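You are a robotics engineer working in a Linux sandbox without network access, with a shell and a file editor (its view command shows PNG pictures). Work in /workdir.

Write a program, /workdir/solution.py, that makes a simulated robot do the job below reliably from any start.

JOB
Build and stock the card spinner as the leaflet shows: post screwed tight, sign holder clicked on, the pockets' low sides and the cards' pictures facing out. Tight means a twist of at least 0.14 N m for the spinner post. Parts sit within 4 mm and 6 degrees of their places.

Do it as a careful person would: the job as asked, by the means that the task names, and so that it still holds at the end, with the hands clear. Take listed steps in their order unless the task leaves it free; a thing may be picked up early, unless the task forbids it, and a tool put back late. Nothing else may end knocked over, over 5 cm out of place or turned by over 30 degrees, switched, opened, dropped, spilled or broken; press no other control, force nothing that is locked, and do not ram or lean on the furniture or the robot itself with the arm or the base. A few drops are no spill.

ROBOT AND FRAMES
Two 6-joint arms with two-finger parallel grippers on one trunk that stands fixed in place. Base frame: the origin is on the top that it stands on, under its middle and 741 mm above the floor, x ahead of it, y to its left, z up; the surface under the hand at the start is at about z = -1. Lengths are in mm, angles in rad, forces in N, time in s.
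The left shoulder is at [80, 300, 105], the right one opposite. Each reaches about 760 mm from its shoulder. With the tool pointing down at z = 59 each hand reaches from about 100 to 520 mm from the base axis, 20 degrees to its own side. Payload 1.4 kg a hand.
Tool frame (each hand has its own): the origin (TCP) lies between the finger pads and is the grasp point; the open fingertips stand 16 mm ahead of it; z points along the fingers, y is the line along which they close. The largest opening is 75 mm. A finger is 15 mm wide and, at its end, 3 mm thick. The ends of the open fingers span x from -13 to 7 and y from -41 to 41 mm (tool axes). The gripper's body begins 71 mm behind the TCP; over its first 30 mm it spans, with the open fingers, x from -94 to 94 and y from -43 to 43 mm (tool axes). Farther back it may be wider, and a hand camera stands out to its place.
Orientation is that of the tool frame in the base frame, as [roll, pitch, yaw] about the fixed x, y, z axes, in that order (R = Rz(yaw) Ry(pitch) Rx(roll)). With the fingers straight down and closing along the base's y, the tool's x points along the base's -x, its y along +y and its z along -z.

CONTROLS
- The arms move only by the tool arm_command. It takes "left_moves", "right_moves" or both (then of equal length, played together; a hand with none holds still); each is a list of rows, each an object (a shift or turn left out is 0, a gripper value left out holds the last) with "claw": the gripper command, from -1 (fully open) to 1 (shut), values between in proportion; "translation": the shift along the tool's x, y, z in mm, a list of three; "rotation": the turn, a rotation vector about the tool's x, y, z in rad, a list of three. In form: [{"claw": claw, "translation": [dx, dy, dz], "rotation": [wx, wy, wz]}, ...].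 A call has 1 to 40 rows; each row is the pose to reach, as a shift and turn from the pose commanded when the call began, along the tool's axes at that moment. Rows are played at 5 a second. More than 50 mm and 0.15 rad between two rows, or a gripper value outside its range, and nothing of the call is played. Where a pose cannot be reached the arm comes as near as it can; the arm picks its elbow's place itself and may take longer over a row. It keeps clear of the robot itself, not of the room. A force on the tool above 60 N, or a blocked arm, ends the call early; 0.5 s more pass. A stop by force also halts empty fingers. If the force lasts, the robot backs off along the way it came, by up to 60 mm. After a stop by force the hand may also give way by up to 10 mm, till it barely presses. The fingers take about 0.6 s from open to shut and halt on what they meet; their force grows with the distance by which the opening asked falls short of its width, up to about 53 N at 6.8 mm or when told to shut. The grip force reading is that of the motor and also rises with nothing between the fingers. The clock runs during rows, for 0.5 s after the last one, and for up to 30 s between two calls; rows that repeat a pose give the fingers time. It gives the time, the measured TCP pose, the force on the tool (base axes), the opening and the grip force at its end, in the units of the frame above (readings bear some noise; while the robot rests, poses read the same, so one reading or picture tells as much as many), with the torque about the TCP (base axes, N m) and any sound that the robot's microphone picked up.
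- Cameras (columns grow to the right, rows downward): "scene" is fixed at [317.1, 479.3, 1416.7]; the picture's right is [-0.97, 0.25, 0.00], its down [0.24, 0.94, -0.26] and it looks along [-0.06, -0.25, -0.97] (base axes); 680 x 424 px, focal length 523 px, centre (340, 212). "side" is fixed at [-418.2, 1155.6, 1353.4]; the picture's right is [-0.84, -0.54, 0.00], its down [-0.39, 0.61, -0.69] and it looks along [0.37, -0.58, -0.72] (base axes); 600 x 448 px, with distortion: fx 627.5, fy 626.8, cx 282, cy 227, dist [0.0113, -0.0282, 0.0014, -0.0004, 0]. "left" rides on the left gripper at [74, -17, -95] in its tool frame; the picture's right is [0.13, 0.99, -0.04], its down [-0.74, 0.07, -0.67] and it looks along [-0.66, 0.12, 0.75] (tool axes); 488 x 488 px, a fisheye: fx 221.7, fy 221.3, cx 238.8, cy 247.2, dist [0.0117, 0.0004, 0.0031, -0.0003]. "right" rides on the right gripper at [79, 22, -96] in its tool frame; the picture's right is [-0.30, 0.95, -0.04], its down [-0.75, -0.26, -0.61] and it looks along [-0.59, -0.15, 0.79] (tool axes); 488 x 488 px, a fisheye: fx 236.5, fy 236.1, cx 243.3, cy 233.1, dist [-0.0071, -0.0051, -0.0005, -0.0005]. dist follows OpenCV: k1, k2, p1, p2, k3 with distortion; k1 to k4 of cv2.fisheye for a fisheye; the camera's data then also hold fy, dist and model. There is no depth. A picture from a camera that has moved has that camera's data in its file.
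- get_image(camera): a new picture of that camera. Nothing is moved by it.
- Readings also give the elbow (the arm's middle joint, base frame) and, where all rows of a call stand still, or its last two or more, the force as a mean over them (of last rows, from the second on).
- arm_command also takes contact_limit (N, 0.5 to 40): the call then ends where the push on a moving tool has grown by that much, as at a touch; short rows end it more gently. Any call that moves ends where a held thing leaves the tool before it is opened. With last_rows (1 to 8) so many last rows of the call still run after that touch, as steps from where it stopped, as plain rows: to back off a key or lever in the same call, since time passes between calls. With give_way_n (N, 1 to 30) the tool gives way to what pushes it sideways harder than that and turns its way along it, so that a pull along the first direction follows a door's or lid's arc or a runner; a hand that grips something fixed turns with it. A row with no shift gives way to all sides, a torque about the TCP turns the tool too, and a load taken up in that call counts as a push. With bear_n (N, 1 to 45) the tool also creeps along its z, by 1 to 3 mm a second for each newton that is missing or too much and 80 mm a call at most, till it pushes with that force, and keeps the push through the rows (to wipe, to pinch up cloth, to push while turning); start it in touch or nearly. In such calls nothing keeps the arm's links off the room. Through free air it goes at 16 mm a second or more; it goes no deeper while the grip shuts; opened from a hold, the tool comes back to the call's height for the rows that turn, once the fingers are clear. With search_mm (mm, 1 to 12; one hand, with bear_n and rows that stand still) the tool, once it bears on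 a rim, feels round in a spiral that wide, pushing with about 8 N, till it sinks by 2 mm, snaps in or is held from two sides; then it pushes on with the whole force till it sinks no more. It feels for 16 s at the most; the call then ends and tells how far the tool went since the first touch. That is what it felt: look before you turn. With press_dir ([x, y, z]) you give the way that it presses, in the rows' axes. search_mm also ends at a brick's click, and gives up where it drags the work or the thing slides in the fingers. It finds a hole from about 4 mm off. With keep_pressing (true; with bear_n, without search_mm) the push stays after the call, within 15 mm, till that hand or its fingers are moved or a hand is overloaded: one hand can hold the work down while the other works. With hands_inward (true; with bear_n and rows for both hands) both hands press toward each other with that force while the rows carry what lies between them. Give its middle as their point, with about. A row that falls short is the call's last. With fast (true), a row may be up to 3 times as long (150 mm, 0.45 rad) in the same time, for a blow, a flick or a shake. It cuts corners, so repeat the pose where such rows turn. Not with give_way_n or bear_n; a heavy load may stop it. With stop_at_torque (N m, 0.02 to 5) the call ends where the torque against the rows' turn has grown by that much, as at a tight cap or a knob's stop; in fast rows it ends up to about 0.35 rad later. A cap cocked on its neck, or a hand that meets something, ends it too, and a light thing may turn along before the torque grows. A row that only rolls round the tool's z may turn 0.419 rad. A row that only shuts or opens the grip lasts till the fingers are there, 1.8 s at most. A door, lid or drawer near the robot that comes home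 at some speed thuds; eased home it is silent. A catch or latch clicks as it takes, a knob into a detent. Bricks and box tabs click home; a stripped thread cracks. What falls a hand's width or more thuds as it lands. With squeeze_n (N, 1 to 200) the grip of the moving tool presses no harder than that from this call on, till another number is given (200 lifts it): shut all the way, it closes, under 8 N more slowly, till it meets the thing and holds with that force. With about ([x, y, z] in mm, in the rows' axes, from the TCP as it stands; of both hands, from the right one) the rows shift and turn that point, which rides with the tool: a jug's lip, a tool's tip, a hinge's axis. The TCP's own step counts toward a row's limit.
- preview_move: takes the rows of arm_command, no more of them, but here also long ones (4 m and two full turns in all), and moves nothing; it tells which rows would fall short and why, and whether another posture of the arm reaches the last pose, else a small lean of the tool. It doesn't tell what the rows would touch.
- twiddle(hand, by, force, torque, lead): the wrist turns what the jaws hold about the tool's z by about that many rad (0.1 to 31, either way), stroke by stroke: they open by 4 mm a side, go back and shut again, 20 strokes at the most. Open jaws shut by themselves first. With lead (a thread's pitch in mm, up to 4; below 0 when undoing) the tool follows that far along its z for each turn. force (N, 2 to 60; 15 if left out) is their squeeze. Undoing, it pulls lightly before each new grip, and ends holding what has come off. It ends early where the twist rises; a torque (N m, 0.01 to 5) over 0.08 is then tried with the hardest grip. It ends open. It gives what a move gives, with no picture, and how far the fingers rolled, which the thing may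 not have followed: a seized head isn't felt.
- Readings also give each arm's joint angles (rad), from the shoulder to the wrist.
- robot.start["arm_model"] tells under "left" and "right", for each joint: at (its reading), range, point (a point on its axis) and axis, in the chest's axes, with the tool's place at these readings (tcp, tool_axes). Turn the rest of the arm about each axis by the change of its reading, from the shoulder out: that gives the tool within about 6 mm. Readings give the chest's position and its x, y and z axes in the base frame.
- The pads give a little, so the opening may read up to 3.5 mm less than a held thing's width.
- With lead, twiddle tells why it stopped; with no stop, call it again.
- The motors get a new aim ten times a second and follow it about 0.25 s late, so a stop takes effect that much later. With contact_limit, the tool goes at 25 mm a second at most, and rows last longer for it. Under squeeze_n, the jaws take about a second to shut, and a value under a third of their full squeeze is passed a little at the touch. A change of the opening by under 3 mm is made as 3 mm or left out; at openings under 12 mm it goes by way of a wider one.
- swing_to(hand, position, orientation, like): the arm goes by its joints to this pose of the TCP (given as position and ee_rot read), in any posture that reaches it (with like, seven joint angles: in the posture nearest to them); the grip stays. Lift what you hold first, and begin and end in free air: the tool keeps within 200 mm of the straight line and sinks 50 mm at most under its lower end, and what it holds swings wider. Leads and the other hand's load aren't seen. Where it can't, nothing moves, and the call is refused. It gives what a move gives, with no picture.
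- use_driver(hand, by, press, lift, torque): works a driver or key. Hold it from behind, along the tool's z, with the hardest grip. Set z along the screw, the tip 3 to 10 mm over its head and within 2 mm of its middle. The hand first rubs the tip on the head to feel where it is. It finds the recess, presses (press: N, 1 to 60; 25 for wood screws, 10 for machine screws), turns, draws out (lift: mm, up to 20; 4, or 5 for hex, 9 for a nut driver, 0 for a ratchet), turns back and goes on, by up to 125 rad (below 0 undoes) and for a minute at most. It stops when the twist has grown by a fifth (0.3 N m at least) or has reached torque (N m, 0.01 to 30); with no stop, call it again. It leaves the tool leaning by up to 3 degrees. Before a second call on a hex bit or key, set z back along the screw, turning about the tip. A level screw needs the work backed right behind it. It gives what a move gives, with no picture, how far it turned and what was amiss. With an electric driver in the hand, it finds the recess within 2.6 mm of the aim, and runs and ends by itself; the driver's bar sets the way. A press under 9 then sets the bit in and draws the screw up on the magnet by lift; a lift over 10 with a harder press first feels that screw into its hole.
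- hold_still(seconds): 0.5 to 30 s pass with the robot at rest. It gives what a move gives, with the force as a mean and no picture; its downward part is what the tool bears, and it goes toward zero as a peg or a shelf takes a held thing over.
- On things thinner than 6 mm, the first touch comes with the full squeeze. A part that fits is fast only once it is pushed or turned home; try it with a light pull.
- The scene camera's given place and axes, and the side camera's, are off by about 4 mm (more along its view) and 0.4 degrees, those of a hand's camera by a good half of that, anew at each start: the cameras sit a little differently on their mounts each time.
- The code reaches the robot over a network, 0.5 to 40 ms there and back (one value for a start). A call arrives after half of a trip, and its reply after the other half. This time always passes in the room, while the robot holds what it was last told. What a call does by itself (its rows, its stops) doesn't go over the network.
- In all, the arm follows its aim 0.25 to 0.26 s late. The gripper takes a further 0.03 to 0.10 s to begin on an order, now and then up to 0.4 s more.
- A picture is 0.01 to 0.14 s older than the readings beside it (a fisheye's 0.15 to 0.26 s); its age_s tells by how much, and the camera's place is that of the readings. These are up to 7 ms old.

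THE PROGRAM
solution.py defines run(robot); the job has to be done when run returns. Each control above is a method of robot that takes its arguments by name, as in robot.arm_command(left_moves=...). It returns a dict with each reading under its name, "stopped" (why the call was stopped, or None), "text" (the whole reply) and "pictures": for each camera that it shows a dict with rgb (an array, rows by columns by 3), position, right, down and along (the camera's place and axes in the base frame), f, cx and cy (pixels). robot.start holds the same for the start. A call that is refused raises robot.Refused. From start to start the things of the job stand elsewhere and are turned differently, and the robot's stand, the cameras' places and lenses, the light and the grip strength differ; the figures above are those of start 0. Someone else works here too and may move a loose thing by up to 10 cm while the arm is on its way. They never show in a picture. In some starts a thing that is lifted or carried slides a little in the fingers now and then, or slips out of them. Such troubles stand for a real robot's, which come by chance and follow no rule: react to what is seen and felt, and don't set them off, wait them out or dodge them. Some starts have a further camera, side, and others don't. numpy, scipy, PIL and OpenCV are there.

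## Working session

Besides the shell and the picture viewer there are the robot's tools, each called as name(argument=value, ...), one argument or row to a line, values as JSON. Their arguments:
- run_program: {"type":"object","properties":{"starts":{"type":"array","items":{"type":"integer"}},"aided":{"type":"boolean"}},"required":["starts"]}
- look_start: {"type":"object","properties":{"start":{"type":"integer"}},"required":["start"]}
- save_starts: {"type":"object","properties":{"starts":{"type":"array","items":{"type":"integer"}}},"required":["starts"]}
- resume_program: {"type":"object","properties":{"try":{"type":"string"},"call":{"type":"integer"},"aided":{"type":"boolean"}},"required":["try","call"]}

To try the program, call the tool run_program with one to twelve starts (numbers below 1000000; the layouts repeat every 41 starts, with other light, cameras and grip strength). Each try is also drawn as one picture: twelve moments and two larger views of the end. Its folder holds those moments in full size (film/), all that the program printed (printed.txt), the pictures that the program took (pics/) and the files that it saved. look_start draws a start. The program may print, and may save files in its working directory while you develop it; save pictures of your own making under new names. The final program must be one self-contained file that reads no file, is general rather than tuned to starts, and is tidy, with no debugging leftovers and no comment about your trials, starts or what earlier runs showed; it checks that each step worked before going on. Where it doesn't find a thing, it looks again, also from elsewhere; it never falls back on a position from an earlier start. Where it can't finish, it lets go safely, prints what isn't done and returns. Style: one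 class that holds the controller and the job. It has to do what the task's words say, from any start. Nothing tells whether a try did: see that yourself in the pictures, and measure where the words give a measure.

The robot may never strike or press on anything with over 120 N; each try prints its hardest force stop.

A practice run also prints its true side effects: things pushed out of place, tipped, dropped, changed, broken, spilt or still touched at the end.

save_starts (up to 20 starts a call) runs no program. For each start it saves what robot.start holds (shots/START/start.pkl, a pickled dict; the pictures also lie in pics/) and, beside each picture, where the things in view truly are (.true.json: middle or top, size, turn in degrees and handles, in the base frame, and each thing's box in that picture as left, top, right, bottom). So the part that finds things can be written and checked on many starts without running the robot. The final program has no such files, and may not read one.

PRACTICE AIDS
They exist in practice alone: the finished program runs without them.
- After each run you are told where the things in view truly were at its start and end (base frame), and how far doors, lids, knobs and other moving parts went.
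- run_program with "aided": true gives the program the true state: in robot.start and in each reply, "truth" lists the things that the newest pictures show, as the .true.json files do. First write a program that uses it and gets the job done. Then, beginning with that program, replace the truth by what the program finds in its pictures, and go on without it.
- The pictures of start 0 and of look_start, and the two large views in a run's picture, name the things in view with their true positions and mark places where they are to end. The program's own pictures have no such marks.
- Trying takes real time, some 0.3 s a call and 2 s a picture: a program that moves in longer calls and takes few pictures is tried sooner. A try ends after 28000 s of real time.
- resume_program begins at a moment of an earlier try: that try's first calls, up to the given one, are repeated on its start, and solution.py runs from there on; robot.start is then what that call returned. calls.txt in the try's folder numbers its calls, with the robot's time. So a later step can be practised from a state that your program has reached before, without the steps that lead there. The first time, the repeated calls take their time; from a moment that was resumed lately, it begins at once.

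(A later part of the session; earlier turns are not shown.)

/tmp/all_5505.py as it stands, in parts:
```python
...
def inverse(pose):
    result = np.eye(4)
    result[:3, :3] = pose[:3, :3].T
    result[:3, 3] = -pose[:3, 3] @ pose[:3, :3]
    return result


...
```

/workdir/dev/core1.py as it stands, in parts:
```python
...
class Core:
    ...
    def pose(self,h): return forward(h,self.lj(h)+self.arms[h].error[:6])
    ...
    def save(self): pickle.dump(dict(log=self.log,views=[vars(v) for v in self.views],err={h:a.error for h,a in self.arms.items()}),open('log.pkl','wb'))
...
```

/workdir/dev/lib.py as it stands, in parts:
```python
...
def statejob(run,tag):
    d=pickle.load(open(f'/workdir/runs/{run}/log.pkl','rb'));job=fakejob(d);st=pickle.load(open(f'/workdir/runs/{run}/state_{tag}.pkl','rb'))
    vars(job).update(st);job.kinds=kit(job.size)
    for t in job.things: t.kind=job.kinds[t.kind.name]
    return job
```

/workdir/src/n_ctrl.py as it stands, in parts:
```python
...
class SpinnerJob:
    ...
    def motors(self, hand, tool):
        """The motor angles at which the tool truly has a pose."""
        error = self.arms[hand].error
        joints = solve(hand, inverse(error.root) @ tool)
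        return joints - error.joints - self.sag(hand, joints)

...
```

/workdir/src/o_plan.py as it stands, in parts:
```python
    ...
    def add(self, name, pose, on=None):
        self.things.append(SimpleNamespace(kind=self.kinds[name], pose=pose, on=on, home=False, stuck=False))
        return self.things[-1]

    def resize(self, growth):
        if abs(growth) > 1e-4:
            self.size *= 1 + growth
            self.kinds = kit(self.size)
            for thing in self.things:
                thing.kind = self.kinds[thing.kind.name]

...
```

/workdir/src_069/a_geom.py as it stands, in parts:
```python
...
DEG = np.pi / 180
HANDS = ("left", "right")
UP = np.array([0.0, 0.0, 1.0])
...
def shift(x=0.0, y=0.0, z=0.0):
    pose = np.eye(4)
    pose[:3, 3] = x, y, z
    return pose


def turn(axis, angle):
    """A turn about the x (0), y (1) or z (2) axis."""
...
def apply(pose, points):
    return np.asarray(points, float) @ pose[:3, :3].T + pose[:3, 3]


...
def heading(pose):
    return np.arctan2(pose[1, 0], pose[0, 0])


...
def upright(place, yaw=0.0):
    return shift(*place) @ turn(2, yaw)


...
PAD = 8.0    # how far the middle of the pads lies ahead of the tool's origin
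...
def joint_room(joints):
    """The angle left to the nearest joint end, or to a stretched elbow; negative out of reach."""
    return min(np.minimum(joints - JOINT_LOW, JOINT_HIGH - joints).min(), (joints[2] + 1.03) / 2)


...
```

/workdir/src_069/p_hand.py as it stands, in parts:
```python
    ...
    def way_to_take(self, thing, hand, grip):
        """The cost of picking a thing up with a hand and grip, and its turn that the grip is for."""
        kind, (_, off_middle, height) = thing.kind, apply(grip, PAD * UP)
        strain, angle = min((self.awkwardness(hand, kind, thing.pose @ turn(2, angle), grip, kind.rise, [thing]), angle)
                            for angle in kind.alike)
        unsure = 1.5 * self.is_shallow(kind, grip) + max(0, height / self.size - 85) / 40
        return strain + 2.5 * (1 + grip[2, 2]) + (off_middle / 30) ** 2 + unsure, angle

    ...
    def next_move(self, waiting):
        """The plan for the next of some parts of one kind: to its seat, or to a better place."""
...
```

View /workdir/runs/072_start1011/film.png

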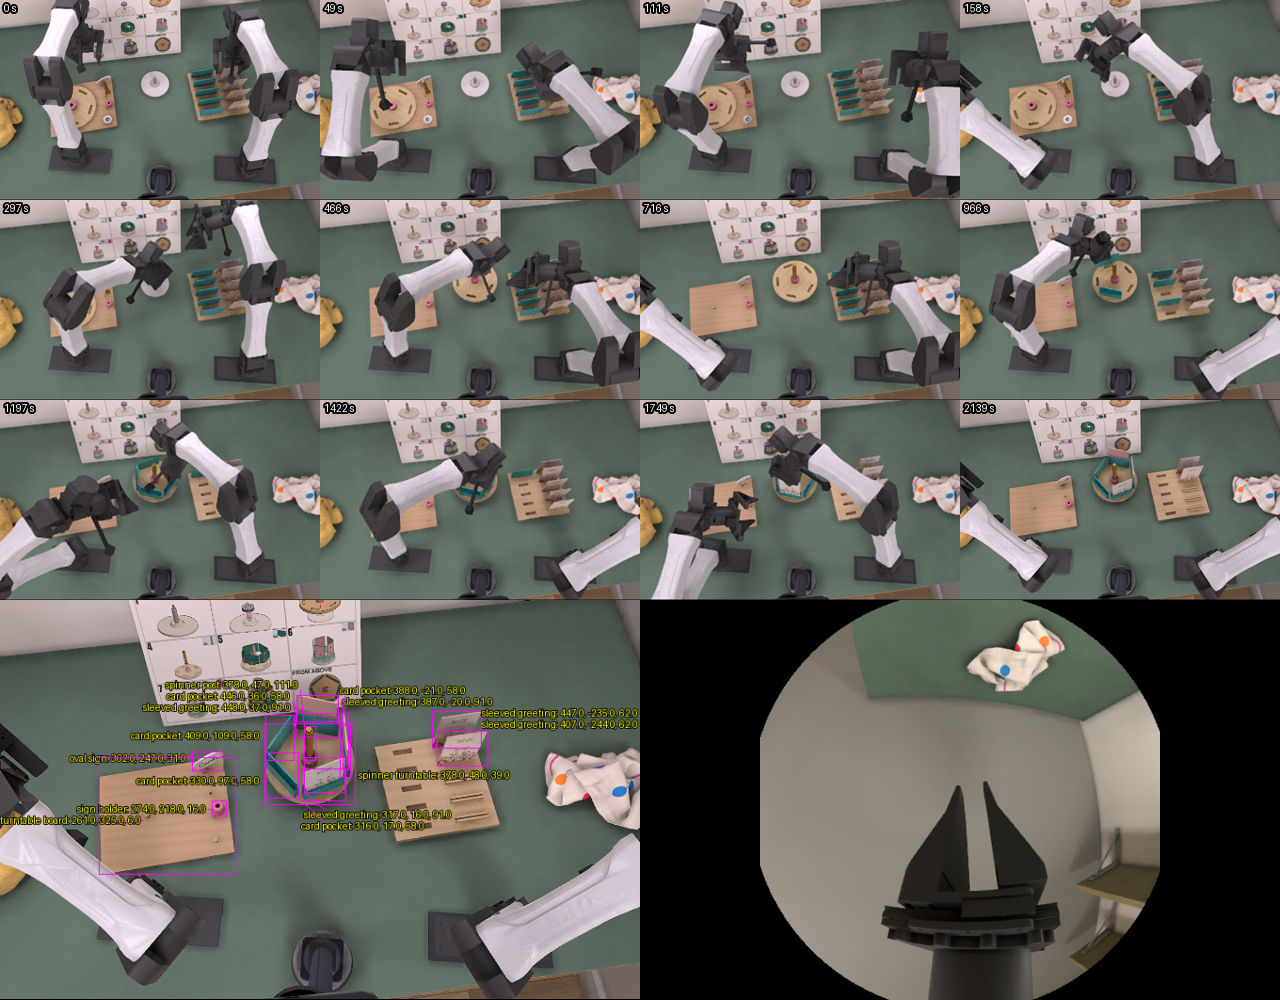

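```bash
cd /workdir && for s in 1011 1013; do echo == $s; tail -150 runs/072_start$s/calls.txt | awk '{c=substr($4,1,1); if(c=="g") printf("[%s@%d] ",$1,$2); else if (c=="a") printf("%.0f ", $2-t); else if (c!="h") printf("%s ",$4); t=$2}'; echo; ls runs/072_start$s/pics | grep png | sort -n | tail -36 | sed 's/.png//' | tr '\n' ' '; echo; done
```

```text
== 1011
1792 1 1 1 1 1 1 1 2 1 1 1 2 2 [940@1810] [942@1811] 12 5 10 [947@1839] 3 2 1 1 2 3 1 1 2 2 [959@1857] 12 4 [963@1875] 6 2 1 1 1 1 1 1 1 2 2 6 5 [978@1907] [980@1908] 7 1 1 1 1 [987@1921] [989@1923] 18 1 1 1 1 1 1 [998@1949] [1000@1950] 18 1 1 1 1 1 1 1 1 1 1 1 1 1 1 1 1 1 [1020@1987] [1022@1988] 16 1 2 2 [1028@2009] [1030@2010] 21 [1033@2032] 3 1 2 1 1 1 2 1 1 1 1 2 [1047@2052] [1049@2053] 11 4 33 [1054@2102] 5 1 1 1 1 1 2 1 1 1 1 1 1 1 2 1 1 1 2 8 
883_right 885_left 890_right 899_right 901_left 910_right 912_left 929_right 931_left 936_right 948_right 950_left 960_right 962_left 978_right 980_left 983_right 1002_right 1004_left 1009_left 1022_left 1026_right 1041_right 1043_left 1050_right 1052_left 1062_right 1064_left 1084_right 1086_left 1092_right 1094_left 1097_right 1112_right 1114_left 1119_right 
== 1013
[828@1404] [830@1405] 6 1 1 [835@1415] [837@1416] 6 1 1 1 1 1 1 1 1 1 1 1 1 2 2 [854@1438] [856@1439] 11 3 13 [861@1467] 3 1 2 1 1 1 2 4 1 1 2 2 [875@1489] 5 4 [879@1500] 5 1 2 1 1 2 2 3 swing_to 1 2 11 [893@1534] 5 [896@1540] [898@1571] 12 [901@1584] 6 [904@1591] [906@1622] 3 6 [910@1632] 4 2 1 1 2 1 2 12 [920@1658] 5 [923@1664] 6 [926@1671] 4 [929@1675] 3 [932@1680] 3 [935@1684] 24 [938@1709] 8 [941@1719] 4 [944@1723] 5 [947@1730] 4 [950@1734] 3 [953@1739] 3 [956@1743] 4 [959@1748] 3 [962@1752] 4 [965@1756] 4 [968@1761] 2 [971@1764] 4 [974@1769] 3 [977@1773] 
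885_right 887_left 892_right 894_left 911_right 913_left 918_right 933_right 937_right 951_left 954_left 957_right 960_left 963_left 965_right 969_right 980_left 983_left 986_right 989_right 992_right 995_right 998_left 1001_left 1004_right 1007_right 1010_right 1013_right 1016_left 1020_left 1023_left 1026_left 1029_right 1032_right 1035_right 1038_right 
```

```bash
cd /workdir && for d in runs/0[5-7]*; do n=${d##*start}; if [ $((n % 41)) -eq 27 ] || [ $((n % 41)) -eq 29 ]; then echo "== $d $((n%41))"; [ -f $d/trace.txt ] && dev/tt $(basename $d) "MOVE card|SPIN|MISHAP" 160; fi; done; rm -f dev/v.png; python3 -c "
from PIL import Image
fs=['1011/pics/1119_right','1013/pics/933_right','1013/pics/937_right','1013/pics/951_left','1013/pics/965_right','1013/pics/969_right']
W=Image.new('RGB',(420*3,420*2))
for i,f in enumerate(fs): W.paste(Image.open('runs/072_start'+f+'.png').resize((420,420)),(420*(i%3),420*(i//3)))
W.save('dev/v.png')"; grep -n "JOINT_LOW =\|JOINT_HIGH =\|JOINT_LOW, " src/a_geom.py; sed -n '/^def solve/,/^def sag/p' src/a_geom.py
```

```text
== runs/052_start357 29
SPIN right pocket 156 124.8
MOVE card right 1.11 to pocket pitch 40 0. 0. 92. swivel 0 call 822 t 1331.1
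SPIN right pocket 48 48.0
MOVE card right 1.38 to pocket pitch 40 0. 0. 92. swivel 0 call 889 t 1464.9
SPIN right pocket 60 60.0
MOVE card right 1.15 to pocket pitch 32 0. 0. 92. swivel 0 call 962 t 1608.7
SPIN right pocket 84 84.0
MOVE card right 1.35 to pocket pitch 40 0. 0. 92. swivel 0 call 1022 t 1728.2
SPIN right stocked card 72 72.0
MOVE card right 1.77 to pocket pitch 40 0. 0. 92. swivel 0 call 1098 t 1863.3
== runs/058_start357 29
== runs/059_start437 27
MOVE card right 2.36 to pocket pitch 32 0. 0. 89. swivel 0 call 751 t 1216.7
MOVE card right 2.32 to pocket pitch 32 0. 0. 89. swivel 0 call 791 t 1298.8
MOVE card left 2.39 to pocket pitch 56 0. 0. 72. swivel 0 call 853 t 1412.2
MISHAP the card is not home yet call 896
MOVE card left 1.48 to pocket pitch 32 0. 0. 89. swivel 0 call 936 t 1582.7
SPIN left pocket -108 -108.0
MOVE card right 4.23 to pocket pitch 32 0. 0. 89. swivel 0 call 1006 t 1740.6
SPIN left stocked card -84 -84.0
MOVE card right 2.68 to pocket pitch 24 0. 0. 72. swivel 0 call 1074 t 1863.1
== runs/064_start521 29
SPIN right pocket 168 124.44
MOVE card right 1.63 to pocket pitch 40 0. 0. 92. swivel 0 call 770 t 1312.8
SPIN right pocket 48 48.0
MOVE card right 1.51 to pocket pitch 40 0. 0. 92. swivel 0 call 829 t 1440.1
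SPIN right pocket 72 72.0
MOVE card right 1.62 to pocket pitch 40 0. 0. 92. swivel 0 call 887 t 1563.8
SPIN right pocket 72 72.0
MOVE card right 1.72 to pocket pitch 40 0. 0. 92. swivel 0 call 954 t 1695.8
SPIN right stocked card 72 72.0
MOVE card right 1.62 to pocket pitch 32 0. 0. 74. swivel 0 call 1026 t 1827.0
MISHAP the holder is not home yet call 1121
== runs/068_start562 29
SPIN right pocket 156 118.56
MOVE card right 1.62 to pocket pitch 40 0. 0. 92. swivel 0 call 774 t 1314.0
SPIN right pocket 48 48.0
MOVE card right 1.54 to pocket pitch 40 0. 0. 92. swivel 0 call 836 t 1444.0
SPIN right pocket 72 72.0
MOVE card right 1.49 to pocket pitch 40 0. 0. 92. swivel 0 call 897 t 1577.3
SPIN right pocket 72 72.0
MOVE card right 1.71 to pocket pitch 40 0. 0. 92. swivel 0 call 957 t 1704.5
SPIN right stocked card 60 60.0
MOVE card right 1.69 to pocket pitch 32 0. 0. 74. swivel 0 call 1016 t 1820.1
== runs/072_start1011 27
== runs/072_start1013 29
111:JOINT_LOW = np.array([-2.0, -1.3, -1.3, -1.5, -1.35, -2.04])
112:JOINT_HIGH = np.array([2.0, 2.0, 1.45, 1.52, 1.35, 2.04])
159:    return min(np.minimum(joints - JOINT_LOW, JOINT_HIGH - joints).min(), (joints[2] + 1.03) / 2)
def solve(hand, pose):
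    """The joint angles for a tool pose; beyond its length the arm stretches toward it."""
    wrist = pose @ inverse(LINKS[5][1])
    x, y, z = wrist[:3, 3] - ARM_ROOT[hand]
    swing = np.arctan2(y, x)
    axes = turn(2, -swing) @ wrist
    pitch = np.arctan2(-axes[2, 0], axes[0, 0])
    out, up = np.hypot(x, y) - SHOULDER - WRIST * np.cos(pitch), z + WRIST * np.sin(pitch)
    span = np.hypot(out, up)
    cosine = (UPPER_ARM ** 2 + span ** 2 - np.hypot(*FOREARM) ** 2) / (2 * UPPER_ARM * span)
    upper = np.arctan2(out, up) - np.arccos(min(cosine, 0.998))
    fore = (np.arctan2(UPPER_ARM * np.cos(upper) - up, out - UPPER_ARM * np.sin(upper))
            + np.arctan2(FOREARM[1], FOREARM[0]))
    return np.array([swing, upper, fore - upper, pitch - fore,
                     np.arcsin(np.clip(axes[1, 0], -1, 1)), np.arctan2(-axes[1, 2], axes[1, 1])])


def swivelled(tool, angle):
    """A tool pose turned about the line between its pads."""
    return tool @ shift(z=PAD) @ turn(1, angle) @ shift(z=-PAD)


def joint_room(joints):
    """The angle left to the nearest joint end, or to a stretched elbow; negative out of reach."""
    return min(np.minimum(joints - JOINT_LOW, JOINT_HIGH - joints).min(), (joints[2] + 1.03) / 2)


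def give(hand, joints, way=-UP):
    """How far the motors give way to each newton that hangs on the pads, or pushes them another way."""
    places, axes, tool = chain(hand, joints)
    return (np.cross(apply(tool, PAD * UP) - places, way) * axes).sum(1) / 1000 / STIFFNESS


def sag(hand, joints, load=0.0):
```

View /workdir/dev/v.png

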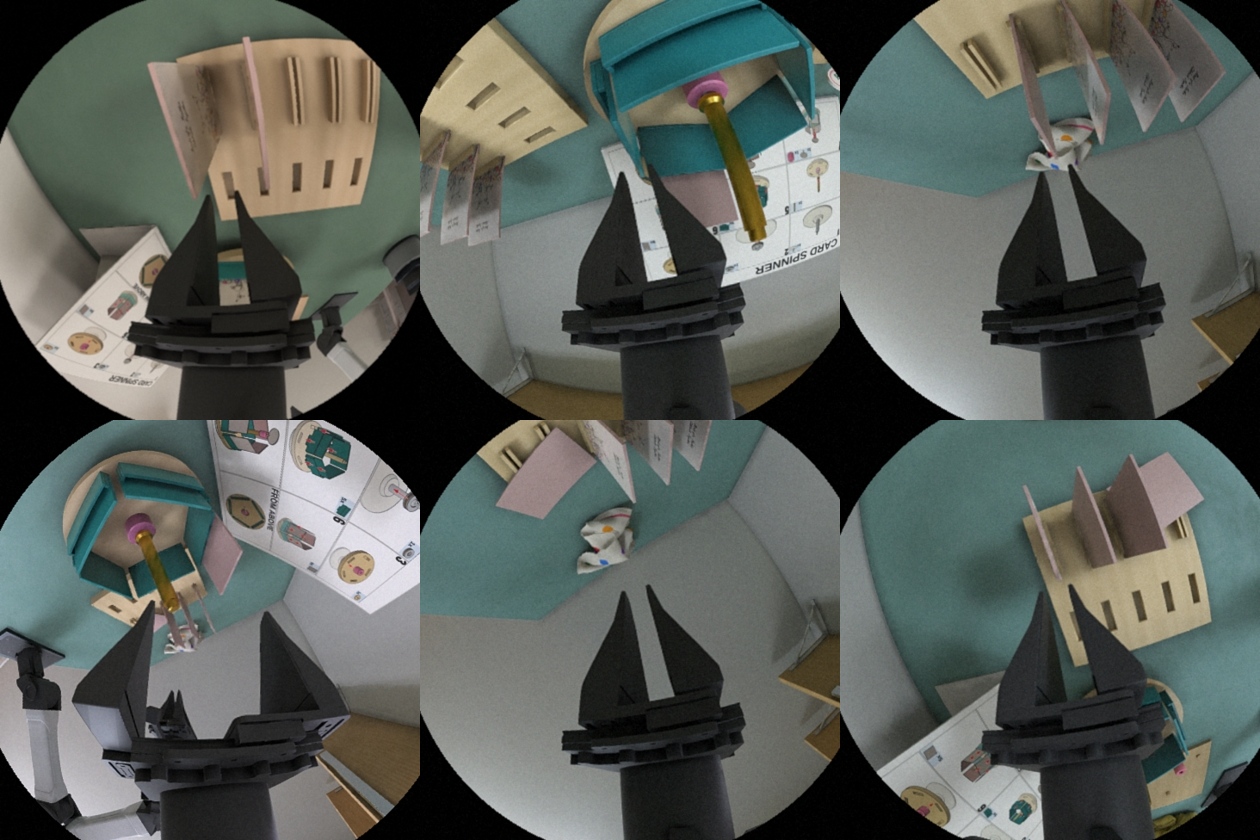

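```bash
cd /workdir/dev && cat > t115.py <<'E'
from lib import *
import lib
lib.plog=lambda *a:None
job=statejob('059_start437','card2')
W=[c for c in job.cards if not c.home]
def lean_to(c,a):
    p=c.pose[:3,3];r=upright(p,heading(job.rack.pose));c.pose=r@turn(1,a*DEG)@inverse(r)@upright(p,heading(c.pose))
for c in W: print(c.pose[:3,3],c.pose[:3,2])
def show(m): print(m.cost,m.hand,m.thing.pose[:3,3],m.spin/DEG,m.seat.on.kind.name,apply(m.grip,PAD*UP),np.arctan2(-m.grip[2,0],-m.grip[2,2])/DEG)
for ls in ((6,0),(6,6)):
    for c,a in zip(W,ls): lean_to(c,a)
    t=time.time();m=job.next_move(W);show(m);print(time.time()-t)
    for a in (-6,0,6):
        lean_to(m.thing,a);print('  ',a,[round(joint_room(job.motors(m.hand,shift(z=z)@m.thing.pose@m.grip)),3) for z in (0,22,45)])
seen=set()
for f in sorted(glob.glob('/workdir/runs/0[567]*/state_card5.pkl'))[::-1]:
    r=f.split('/')[-2];L=int(r.split('start')[1])%41
    if L in seen or r<'058': continue
    seen.add(L);job=statejob(r,'card5');o=[]
    for c in (job.cards[0],job.cards[-1]):
        for a in (-6,6):
            lean_to(c,a);o.append(min(job.way_to_take(c,h,g)[0] for h in HANDS for g in c.kind.grips[:45]))
    if max(o)>2.5: print(L,r,np.array(o))
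print(len(seen))
E
time python3 t115.py
```

```text
[ 400.14 -247.82    6.8 ] [0.08 0.02 1.  ]
2.3765363582764882 right [ 400.14 -247.82    6.8 ] 0.0 rack [ 0.    0.   71.58] -8.000000000000005
21.142288208007812
   -6 [np.float64(0.414), np.float64(0.329), np.float64(0.238)]
   0 [np.float64(0.268), np.float64(0.183), np.float64(0.092)]
   6 [np.float64(0.118), np.float64(0.033), np.float64(-0.061)]
2.376989480872124 right [ 400.14 -247.82    6.8 ] 0.0 rack [ 0.    0.   71.58] -8.000000000000005
21.738158226013184
   -6 [np.float64(0.414), np.float64(0.329), np.float64(0.238)]
   0 [np.float64(0.268), np.float64(0.183), np.float64(0.092)]
   6 [np.float64(0.118), np.float64(0.033), np.float64(-0.061)]
3 071_start618 [0.51 1.51 5.86 2.03]
2 071_start617 [0.8  1.15 1.62 2.8 ]
1 071_start616 [0.7  1.74 3.91 1.53]
0 071_start615 [0.47 1.13 5.31 4.11]
40 071_start614 [0.87 0.84  inf 1.05]
39 071_start613 [0.79 1.67 4.98 1.62]
38 071_start612 [0.44 1.49 5.07 2.38]
37 071_start611 [0.53 1.02 6.04 2.68]
18 070_start1002 [0.63 1.9  6.1  1.48]
29 068_start562 [0.84 1.25 2.33 2.82]
10 068_start543 [0.66 1.01 1.75 3.55]
34 067_start526 [0.94 6.03 0.38 1.98]
4 067_start496 [0.64 1.86 5.47 1.95]
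26 064_start518 [0.77 5.45 1.57  inf]
22 064_start514 [2.09  inf 0.3  1.74]
11 064_start503 [0.58 1.71 1.64 2.5 ]
13 062_start505 [0.55 2.02 5.87 1.5 ]
12 061_start463 [0.44 1.03 6.88 1.71]
27 059_start437 [1.11 1.69 5.98 5.95]
16 059_start426 [0.63 1.   5.19 1.81]
5 059_start415 [2.8   inf 0.7  1.01]
39
real	1m4.167s
user	1m2.240s
sys	0m0.165s
```

```bash
cd /workdir && cat src/q_job.py
```

```text
    # ------------------------------------------------------------------------ handling a part

    def root(self, thing):
        return self.root(thing.on) if thing.on else thing

    def as_one(self, thing):
        """The shape, in a thing's frame, of all that it is joined to, and the other bodies."""
        parts = self.stack(self.root(thing))
        return joined([(part.kind.shape, inverse(thing.pose) @ part.pose) for part in parts]), self.bodies(*parts)

    def refit_stack(self, root, views):
        """Measures where the rack or the spinner stands, and how the turntable is turned, in the
        view that shows it best. Tells whether it is still about where it was."""
        turning = self.turntable.on is root
        base = self.turntable if turning else root
        (shape, bodies), spread = self.as_one(base), [2, 2, 0.3, 0, 0, 0.01 + 0.04 * turning, 0]
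        turns = [turn(2, angle * DEG) for angle in (range(-32, 33, 8) if turning else [0])]
        shifts = [shift(x, y) for x, y in itertools.product(range(-16, 17, 8), repeat=2)]

        def likelihood(each):
            return 1 - norm(difference(each.pose, base.pose) * [0.01, 0.01, 0, 0, 0, 0.2])

        found = base
        for trials in (turns, shifts, turns):
            found = max([fit([view], shape, found.pose @ trial, spread, bodies) for view in views for trial in trials],
                        key=lambda each: each.share * max(each.count - 70, 0) ** 0.3 * likelihood(each))
            plog('stack', [v.call for v in views], [], found.share, found.count, 'moved', (difference(found.pose, base.pose) * [1, 1, 1, 57, 57, 57])[[0, 1, 2, 5]].round(1), dev_err(base.kind, found.pose))  #D
            if trials is turns and found.share * likelihood(found) > 0.44:
                break
        if found.count > 80 and found.share * likelihood(found) > 0.29:
            self.relocate(root, shift(*difference(found.pose, base.pose)[:3]) @ root.pose)
            self.relocate(base, found.pose)
            return True
        return False

    def refit(self, thing, views):
        """Measures a resting thing afresh, unless it is hidden; tells whether it may still be there.
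        The farther it seems to have shifted, the more clearly it has to show."""
        if self.root(thing) is self.foot:
            return self.refit_stack(self.foot, views)
        flat, leaning = len(thing.kind.yaws) > 1 or lean(thing.pose) > 1, thing.kind.name == "card"
        stand = upright(thing.pose[:3, 3], heading(thing.pose))
        poses = [thing.pose] + [stand @ turn(1, angle * DEG) for angle in range(-6, 7, 3) if leaning]
        poses = [shift(x, y) @ pose for pose in poses for x, y in itertools.product((0, -4, 4, -8, 8), repeat=2)]

        def shifted(each):
            return norm(difference(each.pose, thing.pose)[:2])

        spread = [1.2, 1.2, 0.5, 0, 0.03 * leaning, 0.015 * flat, 0]
        if self.measure(thing, views, spread, pivot=stand).count < 30:
            return True
        found = self.measure(thing, views, spread, poses, stand,
                             lambda each: each.share * each.count ** 0.3 * (1 - 0.02 * shifted(each)))
        plog('REFIT', thing.kind.name, found.share, found.count, shifted(found))  #D
        there = found.share > 0.22 + 0.025 * shifted(found)
        self.relocate(thing, found.pose if there else thing.pose)
        return there

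    def holds(self, hand, kind):
        """Whether the fingers are as far apart as a kind of part is thick."""
        return max(kind.thickness - 4, 1) < self.arms[hand].gap < kind.thickness + 2.5

    def check_hold(self, hand, kind):
        if not self.holds(hand, kind):
            raise RuntimeError(f"the {kind.name} is not between the fingers")

    def take_hold(self, hand, thing, grip):
        """Grips a thing, after a last look at it."""
        arm, kind = self.arms[hand], thing.kind
        clear = inverse(thing.pose) @ self.way_out(hand, kind, thing.pose, grip, [thing])[1]
        if not self.travel(hand, self.motors(hand, thing.pose @ clear), kind.opening):
            raise RuntimeError(f"there is no way to the {kind.name}")
        if not self.refit(thing, [self.look(hand)]):
            raise RuntimeError(f"the {kind.name} is no longer where it was")
        self.settle(hand, thing.pose @ clear, PAD * UP, 1.5)
        self.glide(hand, [shift(z=4) @ thing.pose @ grip])
        self.settle(hand, thing.pose @ grip, PAD * UP, 0.8)
        self.move_fingers(hand, 0, kind.squeeze)
        self.check_hold(hand, kind)
        slip = to_vector(inverse(self.tool(hand)) @ thing.pose @ grip)
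        arm.held, arm.in_hand = thing, to_pose(slip * [1, 0, 1, 0, 1, 0]) @ inverse(grip)

    def lift(self, hand):
        """Lifts a thing that has just been gripped out of its seat. Where it binds, the soft arm lags and is
        aimed farther. A thing that is stuck fast is put back; only on the spindle is it tried again."""
        arm, thing = self.arms[hand], self.arms[hand].held
        arm.load, free = thing.kind.weight, shift(z=thing.kind.rise) @ thing.pose
        while norm(arm.bias) < 25:
            self.glide(hand, [free @ inverse(arm.in_hand)], 30)
            miss = difference(free, self.tool(hand) @ arm.in_hand)[:3]
            plog('LIFT', thing.kind.name, miss.round(1), arm.bias.round(1))  #D
            if miss[2] >= 6:
                arm.bias = arm.bias + miss * [0.6, 0.6, 1]
            elif norm(miss + arm.bias) > 20:    # something heavy hangs on it
                break
            else:
                thing.on = None
                return self.check_hold(hand, thing.kind)
        arm.bias, thing.stuck = np.zeros(3), norm((thing.pose - self.foot.pose)[:2, 3]) > 20
        self.slide_home(hand, thing.pose)
        self.let_go(hand)
        raise RuntimeError(f"the {thing.kind.name} does not come free")

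    def carry(self, hand, tool):
        """Takes a held thing to where the tool has a pose."""
        arm = self.arms[hand]
        arrived = self.travel(hand, self.motors(hand, tool))
        arm.held.pose = self.tool(hand) @ arm.in_hand
        self.check_hold(hand, arm.held.kind)
        if not arrived:
            raise RuntimeError(f"there is no way for the {arm.held.kind.name}")

    def anchor(self, seat, views):
        """Makes views agree on where a seat is, and takes its place as the first of them shows it."""
        root, eye = self.root(seat.on), views[0].pose
        if not self.refit_stack(root, views):
            raise RuntimeError(f"the {root.kind.name} is no longer where it was")
        mouth, (shape, bodies) = seat.on.pose @ seat.pose @ shift(z=seat.depth), self.as_one(seat.on)
        sway = 0.6 + (mouth[2, 3] - root.pose[2, 3] > 150)
        for view, (spread, within) in itertools.product(views, ((2.0, np.inf), (sway, 65))):
            seen = fit([view], shape, seat.on.pose, [spread] * 3 + [0] * 4, bodies, mouth, within)
            plog('  anchor', view.hand, seen.share, seen.count, difference(seat.on.pose, seen.pose)[:3].round(1))  #D
            view.pose = shift(*difference(seat.on.pose, seen.pose)[:3]) @ view.pose
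        back = eye @ inverse(views[0].pose)
        self.relocate(root, back @ root.pose)
        for view in views:
            view.pose = back @ view.pose
        plog('stack own', dev_err(seat.on.kind, seat.on.pose), 'anchor')  #D

    def sight_in(self, hand, seat, hands, least):
        """Measures the pose of a held thing against its seat, by the cameras of some hands. It may
        have slid and turned in the fingers: the less clearly it shows, the farther it is sought.
        Tells whether at least a share of its outline was found."""
        arm = self.arms[hand]
        thing, views = arm.held, [self.look(each) for each in hands]
        self.check_hold(hand, thing.kind)
        thing.pose, pads = self.tool(hand) @ arm.in_hand, self.tool(hand) @ shift(z=PAD)
        self.anchor(seat, views)
        if seat.on.kind.name == "pocket":
            seat.on.pose = self.measure(seat.on, views, [0.5, 0.5, 0, 0, 0, 0.015, 0]).pose
        spread = np.array([1.5, 1.0, 1.5, 0.006, 0.025, 0.006 + 0.03 * (thing is self.turntable), 0])

        def off_pads(pose):
            return distance_to(thing.kind.shape, apply(inverse(pose) @ pads, np.outer((-8, 0, 7), UP))).min()

        def merit(each):
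            return each.share * each.count ** 0.2 * (off_pads(each.pose) < 3)

        found, side = self.measure(thing, views, spread, pivot=pads), np.cross(pads[:3, 1], UP)
        for slides in SLIDES:
            poses = [shift(*aside * side - drop * UP) @ pads @ turn(1, angle * DEG) @ inverse(pads) @ thing.pose
                     for drop, aside, angle in itertools.product(*slides)]
            slid = self.measure(thing, views, spread, [pose for pose in poses if off_pads(pose) < 5], pads, merit)
            plog('SLID', thing.kind.name, merit(found), merit(slid), (difference(slid.pose, found.pose) * [1, 1, 1, 57, 57, 57]).round(1)) if merit(slid) > merit(found) * (1 + 2 / np.sqrt(found.count + 1)) else 0  #D
            found = slid if merit(slid) > merit(found) * (1 + 2 / np.sqrt(found.count + 1)) else found
            if found.share > 0.44:
                break
            spread = np.maximum(spread, [2, 1, 2, 0.02, 0.04, 0.02, 0])
        plog('DIM', thing.kind.name, found.share, least, apply(inverse(thing.pose), views[-1].pose[:3, 3]).round()) if found.share < least or least < CLEARNESS[0] else 0  #D
        if found.share >= least:
            thing.pose, arm.in_hand = found.pose, inverse(self.tool(hand)) @ found.pose
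        return found.share >= least

    def seen_from(self, goal, hand):
        """Where a held thing is, in the frame of its goal."""
        return (inverse(goal) @ self.tool(hand) @ self.arms[hand].in_hand)[:3, 3]

    def line_up(self, hand, seat, hands, least):
        """Brings a held thing just over the mouth of its seat; tells whether it showed clearly enough for that."""
        arm = self.arms[hand]
        hover = seat.pose @ shift(arm.held.kind.stand_off, 0, seat.depth + HOVER)
        for _ in range(3):
            if not self.sight_in(hand, seat, hands, least):
                return False
            miss = difference(arm.held.pose, seat.on.pose @ hover)
            if norm(miss * [1, 1, 0.3, 30, 30, 30]) < 1.2:
                break
            if miss[2] < -HOVER:    # it hangs beside the seat
                self.glide(hand, [shift(z=HOVER - miss[2]) @ self.tool(hand)], 30)
            tool = seat.on.pose @ hover @ inverse(arm.in_hand)
            joints = self.motors(hand, tool)
            if joint_room(joints) < -0.04 or self.clearance(hand, joints, touching=[arm.held, seat.on]) < -7:
                raise RuntimeError(f"the {arm.held.kind.name} has turned in the fingers")
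            self.settle(hand, tool, arm.in_hand[:3, 3], 0.6)
        return True

    def watch_line_up(self, hand, seat, avoid):
        """Lines a held thing up with the other hand watching, from another side than the eyes to avoid,
        and from yet others as long as the thing shows dimly. Returns the hands that see it."""
        kind, hands = self.arms[hand].held.kind, [hand]
        half = min(kind.shape.corners[:, 1].max(), 44) * (kind.name in ("pocket", "card"))
        mouth = apply(seat.on.pose @ seat.pose, [(8, y, seat.depth + 2) for y in (-half, 0, half)])
        for least in CLEARNESS:
            if self.aim_camera(OTHER[hand], mouth, 180, self.bodies(), avoid, 0.4):
                hands = [hand, OTHER[hand]]
                avoid = avoid + [self.eye(OTHER[hand])]
            if self.line_up(hand, seat, hands, least):
                return hands
        raise RuntimeError(f"the {kind.name} cannot be made out in the fingers")

    def enter(self, hand, goal, depth):
        """Lowers a held thing in short steps into the mouth of a seat, which begins a depth over
        the goal. Tells whether it got in, and did not come down on the rim."""
        arm, kind, aim = self.arms[hand], self.arms[hand].held.kind, depth + HOVER
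        mouth = depth - self.size * (STUD - SPINDLE) * kind.on_spindle
        grip, inside = inverse(arm.in_hand), mouth - min(5, 0.45 * mouth, 0.35 * kind.shape.corners[:, 2].max())
        self.glide(hand, [goal @ shift(z=aim + 3) @ grip], 30, squeeze_n=kind.squeeze)
        for aim in np.arange(aim, inside - 7, -3):
            self.glide(hand, [goal @ shift(z=aim) @ grip], 20)
            x, y, height = self.seen_from(goal, hand)
            if height - aim > 4.5 or height < inside - 2:
                break
            if aim >= mouth:
                arm.bias = np.clip(arm.bias - 0.5 * goal[:3, :3] @ [x, y, 0], -8, 8)
                DEV.miss = [round(x, 1), round(y, 1)]  #D
        if height > inside:
            self.play(hand, [arm.aim], press=2 - arm.load)
        plog('PECK', arm.held.kind.name, DEV.miss, self.seen_from(goal, hand).round(1), 'aim', aim, 'mouth', mouth); DEV.miss = []  #D
        return self.seen_from(goal, hand)[2] < inside

    def slide_home(self, hand, goal):
        """Pushes a thing that is in the mouth of its seat down to its goal; tells whether it is well in.
        On the spindle it is held lightly, swayed where it rides on the shoulder, and turned where it binds."""
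        arm, kind, binds = self.arms[hand], self.arms[hand].held.kind, 0
        height, press, side = self.seen_from(goal, hand)[2], -arm.load, np.cross(self.tool(hand)[:3, 1], UP)
        well_in = kind.depth - 20 if kind.on_spindle else 5 if arm.held is self.holder else 3
        while press < 9:
            lower = (shift(*side * SWAYS[binds] * (height > well_in)) @ goal @ shift(z=max(height - 7, -2))
                     @ turn(2, 12 * DEG * np.sin(2 * binds)))
            self.glide(hand, [lower @ inverse(arm.in_hand)], 20, press=press,
                       squeeze_n=11 if kind.on_spindle else kind.squeeze)
            before, height = height, self.seen_from(goal, hand)[2]
            if height < 2.5 and press > 2:
                break
            if kind.on_spindle and before - height < 3.5 and height > 4 and binds < len(SWAYS) - 1:
                binds += 1
                plog('ROCK', height, self.seen_from(goal, hand))  #D
            elif before - height < 2 or height < 2.5:
                press += 2.5
        plog('HOME', self.seen_from(goal, hand).round(1), press)  #D
        return height < well_in

    def insert(self, hand, seat):
        """Carries a held thing to its seat and puts it in, with the other hand watching: from another
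        side in each round. If a flat thing meets the rim, it may just yield in the fingers; a look tells."""
        arm, thing = self.arms[hand], self.arms[hand].held
        above = seat.on.pose @ seat.pose @ shift(thing.kind.stand_off, 0, self.headroom(seat))
        self.carry(hand, above @ inverse(arm.in_hand))
        if not seat.depth:
            self.settle(hand, shift(z=-6) @ above @ inverse(arm.in_hand), arm.in_hand[:3, 3], 1.5)
            self.slide_home(hand, seat.on.pose @ seat.pose)
            return
        avoid = [apply(above, (0, y, 80)) for y in (-250, 250) if thing.kind.loose]    # it shows little edge on
        hands, doubtful = [hand], False
        for places in SEARCH - [thing.kind.stand_off / 5, 0]:
            avoid.append(self.eye(hands[-1]))
            hands = self.watch_line_up(hand, seat, avoid)
            for x, y in places:
                goal = seat.on.pose @ seat.pose @ shift(x, y)
                if self.enter(hand, goal, seat.depth) and self.slide_home(hand, goal):
                    if not doubtful and self.seen_from(goal, hand)[2] > -6:
                        return
                    if self.sight_in(hand, seat, hands, CLEARNESS[-1]) and norm(self.seen_from(goal, hand)) < 7:
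                        return
                    plog('DOUBT', self.seen_from(goal, hand).round(1))  #D
                    doubtful = True
                    break
                self.check_hold(hand, thing.kind)
                doubtful = thing.kind.loose
            self.glide(hand, [shift(z=self.headroom(seat) - self.seen_from(goal, hand)[2]) @ self.tool(hand)])
        raise RuntimeError(f"the {thing.kind.name} does not go in")

    def let_go(self, hand):
        """Opens the fingers and draws them clear of the thing that they held."""
        arm = self.arms[hand]
        thing, arm.held, arm.load = arm.held, None, 0.0
        self.play(hand, [arm.aim])
        self.play(hand, [(arm.aim + 2 * arm.joints) / 3])    # so that the hand does not spring when it opens
        pose = self.tool(hand) @ arm.in_hand
        self.move_fingers(hand, thing.kind.opening)
        self.glide(hand, [self.way_out(hand, thing.kind, pose, inverse(arm.in_hand), [thing, thing.on])[1]])

    def is_seated(self, hand, thing, seat):
        """Whether a thing that was let go is all the way down in its seat. If it stands higher or askew,
        or is a card that shows its lean, its pose is set right; if it is not there at all, that is an error."""
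        views, leaning = [self.look(each) for each in (hand, OTHER[hand])], thing.kind.name == "card"
        if seat.depth:
            self.anchor(seat, views)
        spread = [1.5, 1.5, 2, 0.02, 0.02, 0.02, 0]
        poses = [thing.pose @ turn(1, angle * DEG) for angle in (range(-3, 10, 3) if leaning else [0])]
        found = self.measure(thing, views, spread, poses, merit=lambda each: each.share * each.count ** 0.3)
        others = [self.measure(thing, views, spread, [shift(z=height) @ pose for pose in poses
                                                      for height in np.arange(5, seat.depth + 6, 5)])]
        if thing.kind.name in ("pocket", "card"):
            askew = [thing.pose @ shift(z=seat.depth / 2) @ turn(0, along * DEG) @ turn(1, across * DEG)
                     for along in (-17, -9, 0, 9, 17) for across in (-16, -8, 0, 8, 16)]
            others.append(self.measure(thing, views, [2, 2, 3, 0.05, 0.05, 0.02, 0], askew))
        for other in others:
            clearer = other.share > max(1.27, 1 + 3 / np.sqrt(found.count + 1)) * found.share
            found = other if clearer and other.count > 0.7 * found.count else found
        miss = to_vector(inverse(thing.pose) @ found.pose)
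        plog('DONE', thing.kind.name, found.share, found.count, others[-1].share, (to_vector(inverse(thing.pose) @ found.pose) * [1, 1, 1, 57, 57, 57]).round(1), dev_err(thing.kind, thing.pose), self.heard)  #D
        if found.share < 0.2:
            thing.on = None
            raise RuntimeError(f"the {thing.kind.name} is not in its seat")
        seated = miss[2] <= 4 and abs(miss[3]) < 5 * DEG and abs(miss[4]) < (5 + 6 * leaning) * DEG
        if not seated or leaning and found.share > 0.42:
            thing.pose = found.pose
        return seated
```

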